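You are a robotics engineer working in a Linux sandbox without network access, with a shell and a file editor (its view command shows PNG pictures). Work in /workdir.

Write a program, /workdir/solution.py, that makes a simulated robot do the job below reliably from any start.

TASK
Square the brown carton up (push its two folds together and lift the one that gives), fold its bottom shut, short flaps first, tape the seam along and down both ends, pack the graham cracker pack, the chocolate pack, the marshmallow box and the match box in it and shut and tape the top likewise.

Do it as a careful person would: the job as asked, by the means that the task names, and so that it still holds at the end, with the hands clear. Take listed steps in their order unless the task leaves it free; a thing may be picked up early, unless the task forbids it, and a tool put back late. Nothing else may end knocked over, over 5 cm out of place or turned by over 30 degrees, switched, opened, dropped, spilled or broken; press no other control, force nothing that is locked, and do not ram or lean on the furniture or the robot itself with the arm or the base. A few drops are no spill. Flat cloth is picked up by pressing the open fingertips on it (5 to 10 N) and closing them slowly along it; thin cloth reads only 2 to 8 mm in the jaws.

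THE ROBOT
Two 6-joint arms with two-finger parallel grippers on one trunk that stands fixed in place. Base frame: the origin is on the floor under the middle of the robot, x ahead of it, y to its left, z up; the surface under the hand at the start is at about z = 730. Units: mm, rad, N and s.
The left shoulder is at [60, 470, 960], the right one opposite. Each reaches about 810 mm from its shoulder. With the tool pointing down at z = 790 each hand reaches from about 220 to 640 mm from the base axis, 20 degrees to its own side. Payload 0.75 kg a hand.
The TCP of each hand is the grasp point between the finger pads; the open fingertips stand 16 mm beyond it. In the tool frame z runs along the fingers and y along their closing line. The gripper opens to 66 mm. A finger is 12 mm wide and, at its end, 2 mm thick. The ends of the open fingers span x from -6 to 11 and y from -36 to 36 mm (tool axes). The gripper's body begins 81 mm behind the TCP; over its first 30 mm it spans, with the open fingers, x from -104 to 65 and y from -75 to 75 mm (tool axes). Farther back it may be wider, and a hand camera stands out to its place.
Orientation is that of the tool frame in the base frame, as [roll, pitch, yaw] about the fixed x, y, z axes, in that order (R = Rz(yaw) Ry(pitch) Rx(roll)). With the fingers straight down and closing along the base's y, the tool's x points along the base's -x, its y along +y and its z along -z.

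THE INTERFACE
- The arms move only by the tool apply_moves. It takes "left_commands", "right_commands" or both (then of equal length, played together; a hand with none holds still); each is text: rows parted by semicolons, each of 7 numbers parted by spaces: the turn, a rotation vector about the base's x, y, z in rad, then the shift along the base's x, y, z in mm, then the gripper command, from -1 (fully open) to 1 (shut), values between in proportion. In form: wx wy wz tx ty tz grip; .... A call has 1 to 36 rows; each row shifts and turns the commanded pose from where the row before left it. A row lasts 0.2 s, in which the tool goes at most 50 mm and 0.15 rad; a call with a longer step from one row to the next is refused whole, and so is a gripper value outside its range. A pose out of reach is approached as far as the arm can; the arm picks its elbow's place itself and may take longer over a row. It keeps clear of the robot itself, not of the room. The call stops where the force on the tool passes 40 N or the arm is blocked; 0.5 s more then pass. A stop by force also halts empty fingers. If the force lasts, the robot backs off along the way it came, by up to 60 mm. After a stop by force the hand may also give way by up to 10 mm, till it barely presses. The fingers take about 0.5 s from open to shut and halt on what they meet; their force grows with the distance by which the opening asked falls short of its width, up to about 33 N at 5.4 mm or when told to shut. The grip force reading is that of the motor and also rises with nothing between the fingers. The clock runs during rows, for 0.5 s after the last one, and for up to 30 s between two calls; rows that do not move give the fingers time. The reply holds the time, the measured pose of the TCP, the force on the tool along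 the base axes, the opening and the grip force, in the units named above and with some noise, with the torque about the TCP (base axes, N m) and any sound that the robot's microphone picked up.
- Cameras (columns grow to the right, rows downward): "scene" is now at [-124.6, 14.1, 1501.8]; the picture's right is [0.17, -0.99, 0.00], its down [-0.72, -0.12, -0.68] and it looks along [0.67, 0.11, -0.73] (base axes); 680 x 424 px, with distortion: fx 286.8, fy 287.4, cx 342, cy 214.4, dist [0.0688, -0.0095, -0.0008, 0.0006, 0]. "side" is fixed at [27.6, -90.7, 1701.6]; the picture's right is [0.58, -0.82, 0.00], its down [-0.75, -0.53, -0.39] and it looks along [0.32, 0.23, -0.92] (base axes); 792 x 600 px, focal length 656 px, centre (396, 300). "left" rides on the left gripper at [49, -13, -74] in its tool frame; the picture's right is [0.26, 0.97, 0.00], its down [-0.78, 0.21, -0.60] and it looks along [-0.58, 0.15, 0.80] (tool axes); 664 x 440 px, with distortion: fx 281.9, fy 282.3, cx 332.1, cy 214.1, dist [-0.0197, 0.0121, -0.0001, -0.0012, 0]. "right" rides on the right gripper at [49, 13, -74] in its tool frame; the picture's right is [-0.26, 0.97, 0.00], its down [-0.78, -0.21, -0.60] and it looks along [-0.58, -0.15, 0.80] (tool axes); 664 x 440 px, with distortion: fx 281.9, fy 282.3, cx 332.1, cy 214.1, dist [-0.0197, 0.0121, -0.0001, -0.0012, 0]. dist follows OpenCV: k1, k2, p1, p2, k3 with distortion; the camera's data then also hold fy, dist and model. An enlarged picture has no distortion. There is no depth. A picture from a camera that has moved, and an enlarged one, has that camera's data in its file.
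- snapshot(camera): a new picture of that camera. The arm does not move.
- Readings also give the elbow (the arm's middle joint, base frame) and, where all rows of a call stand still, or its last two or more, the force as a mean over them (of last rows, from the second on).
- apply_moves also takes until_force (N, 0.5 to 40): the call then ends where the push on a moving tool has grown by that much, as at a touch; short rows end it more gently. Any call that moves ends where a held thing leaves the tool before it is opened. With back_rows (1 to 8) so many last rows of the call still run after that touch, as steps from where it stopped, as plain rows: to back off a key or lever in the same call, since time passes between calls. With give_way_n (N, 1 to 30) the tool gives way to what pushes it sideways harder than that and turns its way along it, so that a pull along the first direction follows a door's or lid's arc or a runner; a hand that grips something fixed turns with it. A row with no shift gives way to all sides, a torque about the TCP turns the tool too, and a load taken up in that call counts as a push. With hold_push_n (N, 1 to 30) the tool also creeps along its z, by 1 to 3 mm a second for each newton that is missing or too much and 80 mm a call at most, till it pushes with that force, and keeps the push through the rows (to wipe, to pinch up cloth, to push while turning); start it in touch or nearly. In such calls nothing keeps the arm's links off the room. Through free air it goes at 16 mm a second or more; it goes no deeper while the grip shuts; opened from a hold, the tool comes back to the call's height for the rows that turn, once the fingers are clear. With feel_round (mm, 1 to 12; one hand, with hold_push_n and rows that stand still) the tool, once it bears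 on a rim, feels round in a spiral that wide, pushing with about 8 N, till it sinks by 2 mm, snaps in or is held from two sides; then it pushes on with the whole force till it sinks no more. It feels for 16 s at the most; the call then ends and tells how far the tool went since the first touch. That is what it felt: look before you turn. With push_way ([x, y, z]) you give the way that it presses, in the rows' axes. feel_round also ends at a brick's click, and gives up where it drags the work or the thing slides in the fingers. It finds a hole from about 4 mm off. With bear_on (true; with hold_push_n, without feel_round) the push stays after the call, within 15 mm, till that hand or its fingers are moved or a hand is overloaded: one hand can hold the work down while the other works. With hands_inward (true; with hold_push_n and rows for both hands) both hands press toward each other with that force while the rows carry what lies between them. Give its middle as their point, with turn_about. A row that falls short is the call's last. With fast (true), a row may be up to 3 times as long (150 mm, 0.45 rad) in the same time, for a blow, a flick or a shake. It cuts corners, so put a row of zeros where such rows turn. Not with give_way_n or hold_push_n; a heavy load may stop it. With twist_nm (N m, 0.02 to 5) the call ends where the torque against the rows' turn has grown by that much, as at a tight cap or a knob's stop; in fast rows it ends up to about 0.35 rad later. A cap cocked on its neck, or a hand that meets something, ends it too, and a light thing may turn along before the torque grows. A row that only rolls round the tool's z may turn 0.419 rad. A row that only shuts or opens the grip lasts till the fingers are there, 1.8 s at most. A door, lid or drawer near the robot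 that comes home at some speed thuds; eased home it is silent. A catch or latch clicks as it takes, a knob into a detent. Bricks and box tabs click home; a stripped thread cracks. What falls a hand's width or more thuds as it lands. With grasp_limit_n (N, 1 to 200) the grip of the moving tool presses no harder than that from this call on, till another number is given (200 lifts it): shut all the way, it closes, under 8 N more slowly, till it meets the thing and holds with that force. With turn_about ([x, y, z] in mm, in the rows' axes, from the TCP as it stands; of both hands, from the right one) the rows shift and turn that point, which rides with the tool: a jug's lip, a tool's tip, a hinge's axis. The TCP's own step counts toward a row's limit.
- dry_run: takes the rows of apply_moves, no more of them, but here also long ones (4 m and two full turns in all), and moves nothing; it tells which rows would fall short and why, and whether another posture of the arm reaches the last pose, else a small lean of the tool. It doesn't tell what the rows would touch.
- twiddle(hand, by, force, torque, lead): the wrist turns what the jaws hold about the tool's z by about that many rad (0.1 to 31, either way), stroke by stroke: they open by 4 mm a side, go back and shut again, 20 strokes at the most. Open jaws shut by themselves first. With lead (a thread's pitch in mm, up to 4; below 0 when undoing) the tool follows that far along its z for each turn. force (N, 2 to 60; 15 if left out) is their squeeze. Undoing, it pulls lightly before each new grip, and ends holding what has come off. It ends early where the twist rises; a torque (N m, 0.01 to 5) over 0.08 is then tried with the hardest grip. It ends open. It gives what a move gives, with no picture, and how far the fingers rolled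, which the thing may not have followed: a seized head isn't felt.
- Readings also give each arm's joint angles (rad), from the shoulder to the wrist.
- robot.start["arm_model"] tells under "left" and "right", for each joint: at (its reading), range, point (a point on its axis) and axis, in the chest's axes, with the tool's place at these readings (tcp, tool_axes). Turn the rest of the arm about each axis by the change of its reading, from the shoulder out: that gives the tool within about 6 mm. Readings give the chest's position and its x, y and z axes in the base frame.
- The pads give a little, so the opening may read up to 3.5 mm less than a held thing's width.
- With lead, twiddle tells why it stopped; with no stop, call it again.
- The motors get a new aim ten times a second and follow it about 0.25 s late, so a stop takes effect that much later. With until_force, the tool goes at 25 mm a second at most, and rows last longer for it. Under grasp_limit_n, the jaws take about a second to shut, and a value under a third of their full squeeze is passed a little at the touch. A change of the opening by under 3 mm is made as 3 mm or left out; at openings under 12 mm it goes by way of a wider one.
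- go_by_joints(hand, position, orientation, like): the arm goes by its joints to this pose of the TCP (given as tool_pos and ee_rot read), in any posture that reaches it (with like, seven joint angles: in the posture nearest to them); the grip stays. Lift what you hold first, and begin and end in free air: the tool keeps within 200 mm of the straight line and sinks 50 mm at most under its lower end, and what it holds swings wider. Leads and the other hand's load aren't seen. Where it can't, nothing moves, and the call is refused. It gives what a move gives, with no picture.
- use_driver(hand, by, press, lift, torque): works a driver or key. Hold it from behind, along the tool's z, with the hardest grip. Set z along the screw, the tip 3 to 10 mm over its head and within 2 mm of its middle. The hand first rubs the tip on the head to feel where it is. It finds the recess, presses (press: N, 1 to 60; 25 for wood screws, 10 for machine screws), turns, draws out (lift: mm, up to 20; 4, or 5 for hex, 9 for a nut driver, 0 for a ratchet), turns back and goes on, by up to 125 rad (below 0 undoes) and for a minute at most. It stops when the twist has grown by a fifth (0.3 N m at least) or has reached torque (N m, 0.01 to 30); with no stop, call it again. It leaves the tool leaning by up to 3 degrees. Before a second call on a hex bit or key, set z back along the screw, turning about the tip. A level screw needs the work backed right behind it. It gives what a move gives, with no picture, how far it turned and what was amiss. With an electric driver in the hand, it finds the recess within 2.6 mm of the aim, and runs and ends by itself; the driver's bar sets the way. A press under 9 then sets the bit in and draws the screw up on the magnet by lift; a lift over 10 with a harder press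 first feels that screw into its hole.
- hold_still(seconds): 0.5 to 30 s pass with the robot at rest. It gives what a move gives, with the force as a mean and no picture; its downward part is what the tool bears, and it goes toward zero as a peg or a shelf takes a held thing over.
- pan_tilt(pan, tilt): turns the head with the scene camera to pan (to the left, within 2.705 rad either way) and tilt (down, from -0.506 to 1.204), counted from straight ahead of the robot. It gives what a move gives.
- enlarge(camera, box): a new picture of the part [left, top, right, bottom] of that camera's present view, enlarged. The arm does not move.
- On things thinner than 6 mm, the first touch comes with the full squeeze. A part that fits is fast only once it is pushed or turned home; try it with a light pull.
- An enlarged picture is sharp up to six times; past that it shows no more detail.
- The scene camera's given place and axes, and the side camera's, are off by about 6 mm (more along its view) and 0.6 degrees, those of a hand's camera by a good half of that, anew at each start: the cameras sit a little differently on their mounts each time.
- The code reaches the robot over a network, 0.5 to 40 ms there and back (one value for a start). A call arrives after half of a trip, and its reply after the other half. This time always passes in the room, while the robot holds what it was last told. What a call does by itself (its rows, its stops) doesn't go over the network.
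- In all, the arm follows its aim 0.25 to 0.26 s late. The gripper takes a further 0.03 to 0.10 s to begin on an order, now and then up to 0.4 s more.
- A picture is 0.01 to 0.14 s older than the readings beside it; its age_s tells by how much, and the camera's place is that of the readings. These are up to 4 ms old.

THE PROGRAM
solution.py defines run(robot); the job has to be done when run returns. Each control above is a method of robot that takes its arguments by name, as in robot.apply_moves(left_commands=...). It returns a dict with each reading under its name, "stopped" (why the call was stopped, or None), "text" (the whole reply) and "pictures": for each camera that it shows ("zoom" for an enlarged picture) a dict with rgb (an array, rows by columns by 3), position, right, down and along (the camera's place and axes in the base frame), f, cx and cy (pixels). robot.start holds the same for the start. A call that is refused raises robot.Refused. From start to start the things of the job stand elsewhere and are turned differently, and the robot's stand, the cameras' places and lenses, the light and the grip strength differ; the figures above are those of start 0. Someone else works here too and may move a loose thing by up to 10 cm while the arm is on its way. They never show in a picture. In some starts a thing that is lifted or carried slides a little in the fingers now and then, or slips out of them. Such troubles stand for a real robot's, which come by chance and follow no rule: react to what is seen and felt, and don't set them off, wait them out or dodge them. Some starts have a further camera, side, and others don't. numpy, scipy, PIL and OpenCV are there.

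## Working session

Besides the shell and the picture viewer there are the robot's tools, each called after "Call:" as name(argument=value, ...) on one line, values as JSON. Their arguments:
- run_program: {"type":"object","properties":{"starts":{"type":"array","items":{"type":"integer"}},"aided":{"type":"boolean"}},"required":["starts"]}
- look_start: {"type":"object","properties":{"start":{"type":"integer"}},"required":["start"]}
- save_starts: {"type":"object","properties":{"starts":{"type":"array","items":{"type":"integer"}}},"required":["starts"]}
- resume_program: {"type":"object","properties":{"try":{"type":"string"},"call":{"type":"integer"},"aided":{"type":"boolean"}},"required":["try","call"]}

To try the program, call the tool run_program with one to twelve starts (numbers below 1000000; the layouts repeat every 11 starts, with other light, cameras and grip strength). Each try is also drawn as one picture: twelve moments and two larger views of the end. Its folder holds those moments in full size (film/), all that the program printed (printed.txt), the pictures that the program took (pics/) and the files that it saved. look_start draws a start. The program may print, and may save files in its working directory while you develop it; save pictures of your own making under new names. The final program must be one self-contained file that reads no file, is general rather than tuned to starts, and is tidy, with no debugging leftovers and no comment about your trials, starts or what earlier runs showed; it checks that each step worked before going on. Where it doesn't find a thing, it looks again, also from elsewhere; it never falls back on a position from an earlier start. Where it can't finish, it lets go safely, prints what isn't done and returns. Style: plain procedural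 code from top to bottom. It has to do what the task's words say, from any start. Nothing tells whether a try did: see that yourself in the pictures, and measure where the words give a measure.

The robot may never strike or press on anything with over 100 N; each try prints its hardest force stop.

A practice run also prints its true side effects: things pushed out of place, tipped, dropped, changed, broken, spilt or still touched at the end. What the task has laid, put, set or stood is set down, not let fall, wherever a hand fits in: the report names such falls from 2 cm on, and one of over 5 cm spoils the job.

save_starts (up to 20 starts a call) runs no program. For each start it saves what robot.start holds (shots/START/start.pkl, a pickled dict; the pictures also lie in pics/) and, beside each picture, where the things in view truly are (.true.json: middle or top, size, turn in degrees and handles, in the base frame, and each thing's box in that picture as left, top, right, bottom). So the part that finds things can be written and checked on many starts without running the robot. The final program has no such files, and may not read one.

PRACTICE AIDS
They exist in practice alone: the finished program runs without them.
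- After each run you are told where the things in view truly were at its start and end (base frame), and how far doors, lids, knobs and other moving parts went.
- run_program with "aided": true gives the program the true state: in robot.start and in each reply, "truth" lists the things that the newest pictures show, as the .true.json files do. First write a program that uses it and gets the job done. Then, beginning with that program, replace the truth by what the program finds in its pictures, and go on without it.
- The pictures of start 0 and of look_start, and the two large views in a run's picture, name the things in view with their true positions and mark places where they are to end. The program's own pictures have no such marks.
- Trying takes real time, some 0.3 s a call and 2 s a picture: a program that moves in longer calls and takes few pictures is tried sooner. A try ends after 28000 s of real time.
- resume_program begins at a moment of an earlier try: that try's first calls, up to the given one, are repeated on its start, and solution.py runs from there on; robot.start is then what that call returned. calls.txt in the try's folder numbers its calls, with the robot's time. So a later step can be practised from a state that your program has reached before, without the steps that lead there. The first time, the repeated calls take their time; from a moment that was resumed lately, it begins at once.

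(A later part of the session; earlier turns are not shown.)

View /workdir/pics/m.png

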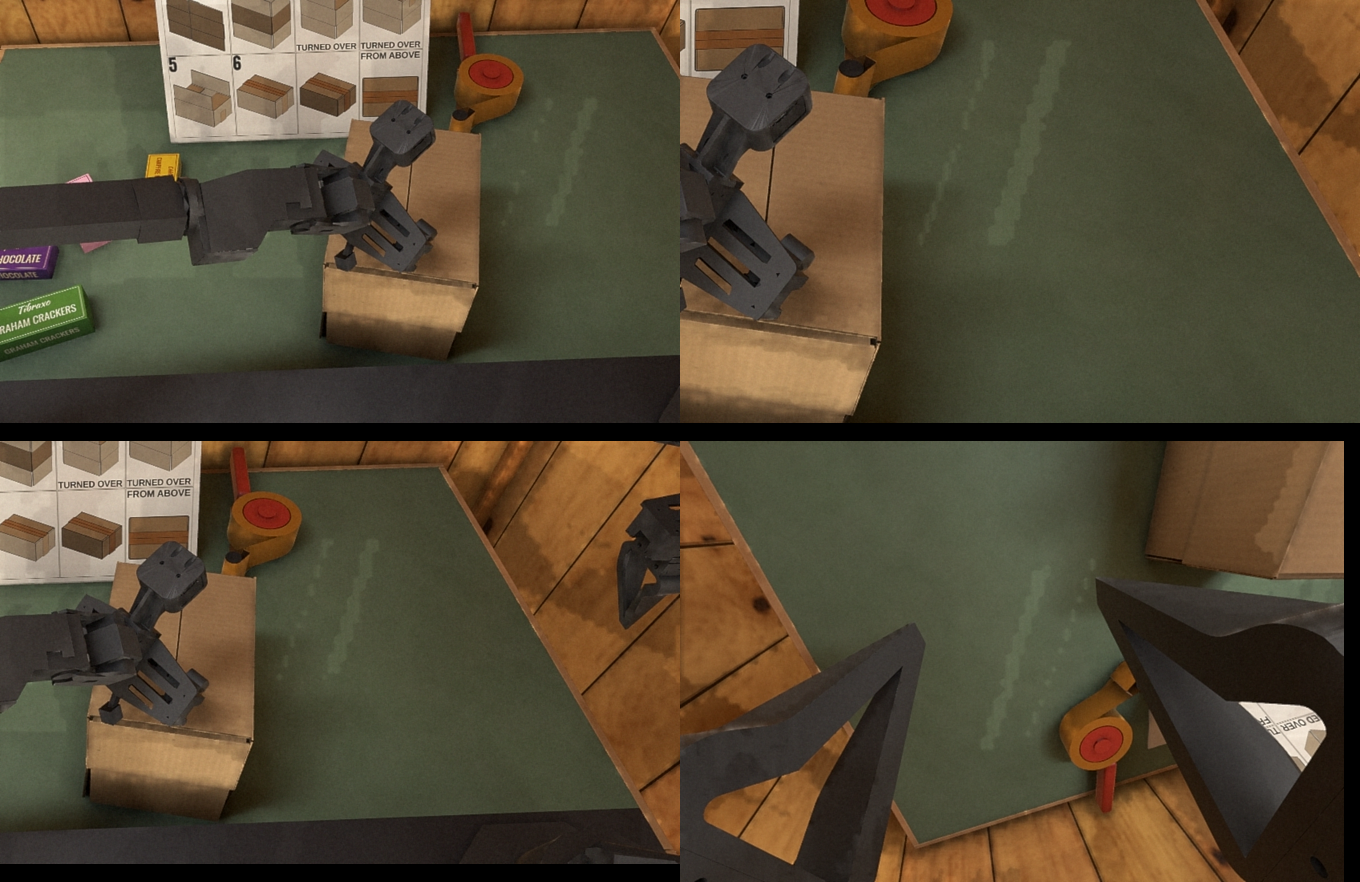

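```bash
cd /workdir && wc -l src/*.py && cat src/5things.py
```

```text
  110 src/1kin.py
  307 src/2core.py
  238 src/3see.py
  116 src/4survey.py
  246 src/5things.py
  170 src/6square.py
  198 src/7flaps.py
  227 src/8atape.py
  112 src/8bturn.py
   84 src/8cpack.py
   27 src/8drun.py
   76 src/9dev.py
 1911 total


# ---------------------------------------------------------------- the gun and the packs on the table

PACKS = {'chocolate pack': ('purple', vec(125, 50, 26)), 'match box': ('yellow', vec(85, 48, 26)),
         'graham cracker pack': ('green', vec(125, 55, 40)), 'marshmallow box': ('pink', vec(105, 56, 42))}
HUB, ROLLER = vec(34.5, 7.5, 29), vec(141.5, -50.5, 29)
RING = [vec(np.cos(a), np.sin(a), 0) for a in np.linspace(0, 2 * np.pi, 20, endpoint=False)]
HANDLE = [[x, -18 + y * b, 29 + z * c] for x in (-152, -27) for b, c in ((11, 11), (5, 17)) for y in (-1, 1) for z in (-1, 1)]
# A model lists the colours, those it may border on and the convex parts of each of a thing's pieces.
GUN = [(('roll',), ('table', 'paper'), [[HUB + 54.5 * r + z * Z for r in RING for z in (-24, 24)]]),
       (('red',), ('roll',), [[HUB + 37 * r + z * Z for r in RING for z in (23, 24)]]),
       (('red',), ('table', 'card'), [HANDLE])]
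GUN_DOCK, PACKING_STATION = vec(470, -455, 55), vec(375, -5, 0)
# A grip is the fingertips' place and the tool's orientation in the thing's own frame.
SHOVE_GRIP = vec(-60, -18, 13), DOWN
WORK_GRIP = vec(-60, -18, 15), turn(Y, -45) @ DOWN @ turn(Z, 180)


def locate(model, view, guess):
    """The pose of a thing that lies near a guess; None if it is not there."""
    rims = []
    for k, (colours, beyond, parts) in enumerate(model):
        inside = silhouette(view, placed(parts, guess))
        rims.append((view, k, *rim(view, colours, beyond, area=0.4 * inside.sum() * ('lit' in colours), within=grown(inside, 40))))
    fits = [fit_outlines(rims, lambda pose: [placed(parts, pose) for *_, parts in model], guess + turn(Z, guess[2]) @ Y * aside, (20, 20, 10))
            for aside in (0, -7, 7)]
    pose, doubt, count = max(fits, key=lambda fit: fit[2])
    (colour, *_), _, body = model[-1]
    inside, own = silhouette(view, placed(body, pose)), tidied(mask(view, colour), 3)
    area = max(inside.sum(), 1)
    past_ends = silhouette(view, placed(np.array(body) * vec(1.35, 1, 1), pose)) & ~grown(inside, 2 + 0.03 * area ** 0.5)
    filled, spilt = (own & inside).sum() / area, (own & past_ends).sum() / area
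    empty = (stretches(view, ('dull table',), 0.4 * area) & inside).sum() / area
    note('   locate', view['camera'], colour, pose, doubt, count, np.round(100 * vec(filled, empty, spilt)))
    there = filled > 0.12 and empty < 0.18 and (spilt < 0.025 or model is GUN)
    outlined = doubt.max() < 3.5 and count > 50
    return pose if there and (outlined or model is not GUN and view['camera'] in HANDS and filled > 0.4) else None


def find_gun():
    for view in looks(vec(480, -420, TABLE), 700):
        patches = blobs(view, 'red', 45, fill=3)[:4]
        hubs = [middle for middle, long, short, _ in patches if 55 < short and long < 100]
        handles = [middle for middle, long, short, _ in patches if long > 70]
        for hub, handle in ((a, b) for a in hubs for b in handles if 80 < np.linalg.norm(a - b) < 170):
            yaw = np.degrees(np.arctan2(*(hub - handle)[::-1])) - 11
            pose = locate(GUN, view, np.r_[hub - (turn(Z, yaw) @ HUB)[:2], yaw])
            if pose is not None:
                return pose
    raise Trouble('the tape gun is not in sight')


def pack_model(name):
    colour, size = PACKS[name]
    return [((colour, 'lit'), ('dull table', 'shade'), [block(size)])]


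def find_pack(name):
    """A pack's pose on the table, and the view that shows it."""
    colour, size = PACKS[name]
    for view in looks(vec(440, 200, TABLE), 850):
        for middle, _, _, yaw in blobs(view, colour, size[2] / 2)[:2]:
            for more in (0, 30, -30, 90):
                pose = locate(pack_model(name), view, np.r_[middle, yaw + more])
                if pose is not None:
                    return pose, view
    raise Trouble('the %s is not in sight' % name)


def gripping(pose, grip, height=0.):
    return placed(grip[0], pose) + height * Z, turn(Z, pose[2]) @ grip[1]


def take(hand, model, pose, grip, width, squeeze):
    """Look closely at a thing, from ever nearer, and shut the fingers on it. Returns its pose."""
    jaws(**{hand: 66})
    for height in (110, 65, 80, 65):
        travel(hand, gripping(pose, grip, height))
        settle(hand)
        seen = locate(model, hand_view(hand), pose)
        if seen is not None:
            before, pose = pose, seen
            if height < 100 and np.abs(pose - before).max() < 4:
                break
    need(seen is not None, 'a thing is not where it was')
    go(hand, gripping(pose, grip, 36), step=15)
    settle(hand, within=0.7)
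    for height in (24, 12, 0):
        need(go(hand, gripping(pose, grip, height), step=6) and lag(hand)[2] > -5, 'the fingers came down on something')
    settle(hand)
    jaws(**{hand: 0}, grasp_limit_n=squeeze)
    rep('   took', hand)
    need(abs(gap(hand) - width) < 5, 'the fingers missed their grip')
    return pose


def let_go(hand, opening=66):
    jaws(**{hand: opening}, grasp_limit_n=FULL_SQUEEZE)
    shift(hand, 80 * Z, step=15)


def shove_gun(goal):
    """Slide the gun over the table to a pose, and note where it came from; returns the pose that it has then."""
    for _ in range(3):
        pose = find_gun()
        if 'gun home' in state and np.all(np.abs(pose - goal) < (16, 16, 7)):
            return pose
        pose = take('right', GUN, pose, SHOVE_GRIP, 22, FULL_SQUEEZE)
        note('   gun', pose, tr('tape gun'))
        state.setdefault('gun home', pose)
        go('right', [gripping(pose + (goal - pose) * part, SHOVE_GRIP, 1) for part in np.linspace(0, 1, 7)[1:]], step=12)
        settle('right', within=2)
        let_go('right')
        park('right')
    raise Trouble('the tape gun does not stay where it is put')


def in_reach(*poses):
    """Whether the left hand gets to these poses, and keeps off the robot's deck."""
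    postures = (posture('left', pose) for pose in poses)
    return all(q is not None and not on_deck(hand_points('left', q - joint_offset['left']) - 3 * X) for q in postures)


def pack_grips(pose, size, leans=(0,), rolls=(0,), bulk=None, lift=110):
    """Grips across a pack's width that the left hand can reach, clear of a bulk, the most upright first."""
    tilts = sorted(((lean, roll) for lean in leans for roll in rolls), key=lambda tilt: abs(tilt[0]) + 3 * abs(tilt[1]))
    attitudes = [turn(Y, lean) @ turn(X, roll) @ DOWN @ turn(Z, flip) for lean, roll in tilts for flip in (0, 180)]
    grips = [(vec(8 * R[0, 0], 0, min(size[2] - 14, 23 - 15 * abs(R[2, 1]))), R) for R in attitudes]
    farther = pose + 14 * unit(np.r_[pose[:2] - SHOULDER['left'][:2], 0])

    def usable(grip):
        p, R = gripping(pose, grip)
        return (in_reach(*(gripping(at, grip, height) for at in (farther, pose) for height in (0, lift)))
                and not (bulk and touches(bulk, p + (HAND_POINTS - TIP * Z) @ R.T)))

    return list(filter(usable, grips))


def fetching_grips(pose, size):
    return pack_grips(pose, size, range(-30, 31, 10), (0, -6, 6), state.get('bulk'))


def packing_grips(pose, size, margin=0):
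    """Upright grips on a pack that keep the hand off the carton, as it stands open for packing."""
    bulk = placed(0 * Z, PACKING_STATION), X, vec(LENGTH / 2 + 5, WIDTH / 2 + 58, HEIGHT + FLAP) + margin
    return pack_grips(pose, size, bulk=bulk, lift=175)


def best_spots(view, pose, size, spots, most):
    """Spots for a pack, near and free ones first, where other things take up at most that share of the room it needs."""
    free = cv2.medianBlur(mask(view, 'table'), 9) | grown(silhouette(view, placed([block(size)], pose)), 5)
    room = np.stack(np.meshgrid(*[np.linspace(-0.5, 0.5, 20)] * 2, [0]), axis=-1)[:, :, 0] * (size + vec(30, 36, 0))
    taken = [(spot, 1 - mask_at(view, free, placed(room, spot)).mean()) for spot in spots]
    return [spot for spot, part in sorted(taken, key=lambda item: np.linalg.norm(item[0] - pose) + 4000 * item[1]) if part <= most]


def slide(name, pose, view):
    """Press the shut fingertips on a pack that the jaws cannot get round, and draw it to where they can."""
    size = PACKS[name][1]

    def stroke(by, lean, flip):
        top = placed(size[2] * Z, pose) - 3 * unit(by)
        return [(p, frame(leaning(-unit(by), degrees), flip * by)) for p, degrees in ((top, lean), (top + by, min(lean, 28)))]

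    spots = [pose + far * turn(Z, heading) @ X for far in (30, 50, 80, 120, 170) for heading in range(0, 360, 30)]
    shifts = (spot - pose for spot in best_spots(view, pose, size, spots, 1) if fetching_grips(0.2 * pose + 0.8 * spot, size))
    strokes = (stroke(by, lean, flip) for by in shifts for lean in (35, 25, 45, 15, 53) for flip in (1, -1))
    start, end = next((ends for ends in strokes if in_reach(*(raised(at, height) for at in ends for height in (-12, 50)))), (None, None))
    need(start, 'there is no way to move the ' + name)
    note('   slide', end[0] - start[0], start[1][:, 2])
    jaws(left=0)
    travel('left', raised(start, 50))
    go('left', raised(start, 10))
    settle('left')
    if creep({'left': -Z}, 24, give=8, step=1.5, push=8):
        rep('   on it', 'left')
        go('left', raised(end, (aim('left')[0] - start[0])[2]), step=6)
    shift('left', 55 * Z)


def has_slid(name, grip):
    """Whether the left hand's camera shows a lifted pack well off its place in the fingers."""
    colour, size = PACKS[name]
    view, (p, R) = hand_view('left'), tip_pose('left')

    def held(numbers):
        return [[p + (block(size) - grip[0] + numbers[:3]) @ turn(Y, numbers[3]).T @ grip[1] @ R.T]]

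    rims = [(view, 0, *border(1 - tidied(mask(view, colour), 3, 15), grown(silhouette(view, held(np.zeros(4))[0]), 80), 400))]
    fits = [fit_outlines(rims, held, (along, 0, 0, 0), (15, 2, 2, 15), (gate, 15, 5, 3)) for along in (0, -25, 25) for gate in (20, 80)]
    along, _, _, pitch = max(fits, key=lambda fit: fit[2] - 0.4 * abs(fit[0][0]))[0]
    note('   in hand', along, pitch, [fit[2] for fit in fits], tr(name))
    return abs(along) > 11 or abs(pitch) > 12


def carry(name, grip, way):
    """Take a gripped pack through poses; if it slides in the fingers or meets something, put it back."""
    passed = [raised(aim('left'), 1)]
    for pose in way:
        planned = plan({'left': [pose]}, 5 if pose is way[-1] else 15)
        arrived = planned and play(planned)
        need(abs(gap('left') - PACKS[name][1][1]) < 6, 'the %s slipped from the fingers' % name)
        if not arrived or pose is way[0] and has_slid(name, grip):
            go('left', passed[::-1], step=10)
            raise Trouble('the %s did not get to its place' % name)
        passed.append(pose)
        settle('left', within=1.5)


def relay(name, pose, view):
    """Lift a pack to a free spot where it can be taken for packing."""
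    size = PACKS[name][1]
    spots = [vec(x, y, pose[2] + (yaw - pose[2] + 90) % 180 - 90) for x in range(280, 620, 20) for y in range(170, 470, 20) for yaw in (0, 90)]
    spots = [spot for spot in best_spots(view, pose, size, spots, 0.04) if packing_grips(spot, size, 10)]
    ways = ((grip, spot) for grip in fetching_grips(pose, size) for spot in spots
            if plan({'left': [gripping(pose, grip, 70), gripping(spot, grip, 70), gripping(spot, grip)]}, 30,
                    {'left': posture('left', gripping(pose, grip))}))
    grip, spot = next(ways, (None, None))
    need(grip, 'there is no free spot for the ' + name)
    pose = take('left', pack_model(name), pose, grip, size[1], PACK_SQUEEZE)
    note('   to', spot, 'grip', grip[1][:, 2])
    carry(name, grip, [gripping(pose, grip, 70)] + [gripping(spot, grip, height) for height in (70, 12, 1)])
    let_go('left')


def fetch(name):
    """A pack's pose, once it lies where it can be taken for packing: not in the carton's way, too far off or too near."""
    size = PACKS[name][1]
    for _ in range(6):
        pose, view = find_pack(name)
        note('  ', name, pose, tr(name))
        if packing_grips(pose, size):
            return pose
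        if fetching_grips(pose, size):
            relay(name, pose, view)
        else:
            slide(name, pose, view)
        park('left')
    raise Trouble('the %s does not stay where it is put' % name)


def make_room():
    insist(shove_gun, GUN_DOCK)
    for name in PACKS:
        insist(fetch, name)
```

```bash
cd /workdir && cat src/8atape.py
```

```text
# ---------------------------------------------------------------- taping

END = LENGTH / 2 + BOARD
GUN_AT_HAND = vec(510, -425, -40)


def gun_attitude(yaw, pitch, roll=90):
    return turn(Z, yaw) @ turn(Y, pitch) @ turn(X, roll)


def wielding(roller, attitude):
    """The right hand's pose that puts the gun's roller at a place."""
    place, R = state['held']
    return roller + attitude @ (place - ROLLER), attitude @ R


def rolling(along, height, pitch, aside=0):
    """The right hand's pose with the roller at a place along the seam, and at a height above the shut flaps."""
    return wielding(on_box(along, aside + state['track'], 2 + height), gun_attitude(state['box'][2], pitch))


def beside():
    return rolling(END + 25, UPENDED - state['rim'], 80, -170)


def on_nose(pose):
    """Poses that roll the gun up from lying at a pose till it stands on its roller, and carry it to the carton's side."""
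    poses = []
    for part in np.linspace(0, 1, 11):
        attitude = gun_attitude(pose[2], 62 * part ** 0.7, 90 * part ** 1.5)
        height = ROLLER[2] * abs(attitude[2, 2]) + 12 * np.hypot(*attitude[2, :2])
        poses.append(wielding(placed(np.r_[ROLLER[:2], height], pose), attitude))
    return poses + [wielding(vec(530, -380, TABLE + 55), gun_attitude(-15, 62)), beside()]


def take_gun():
    try:
        return take('right', GUN, shove_gun(GUN_AT_HAND), WORK_GRIP, 22, FULL_SQUEEZE)
    except Trouble:
        if not parked('right'):
            let_go('right')
            park('right')
        raise


def lift_gun(pose):
    note('   gun', pose, tr('tape gun'))
    over = rolling(END + 15, max(40, UPENDED - state['rim']), 80, -80)
    need(go('right', on_nose(pose) + [over], step=15), 'the tape gun slipped')


def lay_gun():
    p, R = aim('right')
    state.update(held=WORK_GRIP, track=0)
    roller = p + R @ state['held'][1].T @ (ROLLER - state['held'][0])
    poses = on_nose(GUN_AT_HAND)
    if gap('right') > 15:
        last = np.argmin([np.linalg.norm(place - p) + 200 * np.linalg.norm(attitude - R) for place, attitude in poses])
        if roller[1] > -320:
            go('right', raised((p, R), max(0, on_box(0, 0, 25)[2] - roller[2])))
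            last = -1
        go('right', poses[last::-1], step=15)
    let_go('right')
    park('right')


def sight_gun():
    """Hold the gun over the far end, and see where the carton stands; returns how far the gun has swung in the fingers."""
    need(any(go('right', rolling(END + out, 40, 80), step=12) for out in (5, 15)), 'the tape gun does not come up')
    settle('right', within=2)
    p, R = tip_pose('right')
    view = scene_view(p - 110 * Z, 400)
    band = np.array([[[x, -40, z] for x in range(30, 130, 5)] for z in (-3, 0, 9, 13, 45, 49, 58, 61)], float)

    def match(grip):
        hue, saturation, _ = sample(view, 'hsv', p + (band - grip[0]) @ grip[1] @ R.T).T
        rows = (saturation * (np.abs(hue - 30) < 15)).mean(axis=0)
        return rows[2:6].mean() - rows[[0, 1, 6, 7]].mean()

    swings = np.arange(-14, 14.1, 0.25)
    grips = [(WORK_GRIP[0], turn(Y, swung) @ WORK_GRIP[1]) for swung in swings]
    scores = np.convolve([match(grip) for grip in grips], np.ones(7) / 7, 'same')
    note('   swung', swings[np.argmax(scores)], 'score', round(100 * scores.max()))
    need(scores.max() > 0.15 and gap('right') > 15, 'the tape gun is not in the hand as it should be')
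    state['held'] = grips[np.argmax(scores)]
    find_box()
    gunlog('sighted', False)
    return swings[np.argmax(scores)]


def hold_box(along):
    """Press the carton down with the left hand, behind or before its middle."""
    lean, skew = (42, 40) if along < 0 else (55, 80)
    travel('left', holding_down(along, 70, 0, lean, skew))
    go('left', holding_down(along, 5, 0, lean, skew))
    go('left', holding_down(along, -22, 0, lean, skew), step=6)
    rep('   holding', 'left')


def release_box():
    if not parked('left'):
        shift('left', 70 * Z)
        park('left')


def press_roller(poses, twist):
    """Go through poses till the tape is heard to take or the gun bears a twist; returns the number of the last one."""
    rips = state['rips']
    for k, pose in enumerate(poses):
        need(go('right', pose, step=4), 'the tape gun ran into something')
        if state['rips'] > rips or state['reading']['right_ft_torque'] @ box_axes()[1] / twist > 1:
            break
    gunlog('press %d' % k, False)
    return k


def tape_far_end(more):
    go('right', [rolling(END + 24, 25, 85), rolling(END + 22, -52, 85)], step=8)
    settle('right', within=2)
    depth = 4 * press_roller([rolling(END - 4 * k, -52, 85) for k in range(11)], -0.7) + 4 + more
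    go('right', [rolling(END - depth, height, 85) for height in (-52, -4)], step=4)
    gunlog('up')
    go('right', [rolling(END + 20, -8, 80), rolling(END + 20, 25, 76)], step=8)


def tape_top(more):
    """Roll along the seam; returns how much higher than expected the hand is when the roller bears on the flaps."""
    def at(along, height):
        return rolling(along, height, 72.5 + along / 15)

    rips = state['rips']
    go('right', at(END - 22, 26), step=8)
    settle('right', within=1.5)
    need(creep({'right': -Z}, 36, give=6, step=3), 'the roller does not find the carton')
    level = 22 + (aim('right')[0] - at(END - 22, 26)[0])[2]
    height = level + 1 - more
    gunlog('down %.0f' % height, False)
    go('right', [at(END - 13, height), at(END - 75, height)], step=4)
    gunlog('top')
    state['tacked'] |= state['rips'] > rips
    need(state['tacked'], 'the tape does not take on the flaps')
    release_box()
    find_box()
    go('right', at(-END - 3, height + 2), step=4)
    gunlog('top')
    go('right', at(-END - 3, 25), step=8)
    return level


def tape_near_end(more, level):
    pitch, onward = (22, 6) if state['rim'] == UPENDED else (26, 3)

    def at(depth, height):
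        return rolling(-END - 12 + depth, level + height + 0.9 * depth, pitch)

    go('right', [rolling(-END - 30, 25, 45), rolling(-END - 30, 0, pitch)], step=8)
    hold_box(30)
    go('right', rolling(-END - 22, level - 14, pitch), step=4)
    settle('right', within=2)
    depth = 3 * press_roller([at(3 * k, -14) for k in range(10)], 1.1) + onward + more
    go('right', [at(depth, -14), at(depth, -50)], step=4)
    gunlog('down')
    go('right', [rolling(-END - 30, level - 45, pitch + 3), rolling(-END - 30, 0, 35)], step=6)
    go('right', [rolling(-END - 30, 60, 45), rolling(-END - 30, 60, 60, -120)], step=12)


def bare(view, places):
    """Whether a stretch of the seam is no redder than the card beside it; places are given along it and above the shut flaps."""
    points = np.array([[[on_box(along, middle + aside, 2 + height) for aside in range(-9, 10, 2)] for along, height in places]
                       for middle in (-40, 0, 40)])
    colours = np.log(10. + sample(view, 'rgb', points))
    right, seam, left = np.median(colours[..., 0] - colours[..., 1], axis=2)
    contrast = seam - np.maximum(left, right)
    note('   tape', np.round(100 * contrast).astype(int))
    return bool(np.any(np.convolve(contrast < 0.022, np.ones(3), 'valid') == 3))


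def untaped():
    """Which of the far end, the top and the near end still lack tape."""
    find_box()
    view = scene_view(on_box(-20, 0, 0), 450)
    top = bare(view, [(along, 0) for along in np.arange(-END + 5, END - 4, 4)])
    near = bare(view, [(-END, -depth) for depth in range(6, 56, 4)])
    view = view_from('right', [on_box(END + 100, aside, 110) for aside in (-80, -110, -140)], on_box(END, 0, -30))
    need(view, 'the far end cannot be seen')
    return bare(view, [(END, -depth) for depth in range(6, 56, 4)]), top, near


def lay_strip(more, track, slant):
    """Run the gun up the far end, along the seam and down the near end.

    It goes `more` mm deeper and `track` mm to the left: on the far end `slant` mm more so, on the near end that much less."""
    pose = take_gun()
    state.update(held=WORK_GRIP, track=track)
    try:
        lift_gun(pose)
        go('left', holding_down(-45, -22), step=6)
        # Pressed on an end, the gun gives sideways, and the more so the more it sags in the fingers.
        slant += 3.5 - 1.1 * np.clip(sight_gun(), -5, 2)
        state['track'] = track + slant
        tape_far_end(more / 2)
        state['track'] = track
        sight_gun()
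        level = tape_top(more)
        state['track'] = track - slant
        tape_near_end(more, np.clip(level, -7, 6))
        release_box()
    finally:
        lay_gun()


def tape_seam():
    for way in ((0, 0, 0), (2, 0, 6), (3, 6, 0), (3, -6, 0), (5, 0, 11), (6, 0, 0), (4, 0, -7)):
        try:
            if state['tacked']:
                release_box()
                find_box()
                hold_box(-45)
            lay_strip(*way)
            need(not any(untaped()), 'a part of the seam is bare')
            return
        except Trouble as trouble:
            note('   TROUBLE', repr(trouble), where(trouble)); dlook(w=900, tag='trouble')
            print('Taping again, as %s.' % trouble)
    raise Trouble('the tape does not take all along the seam')
```

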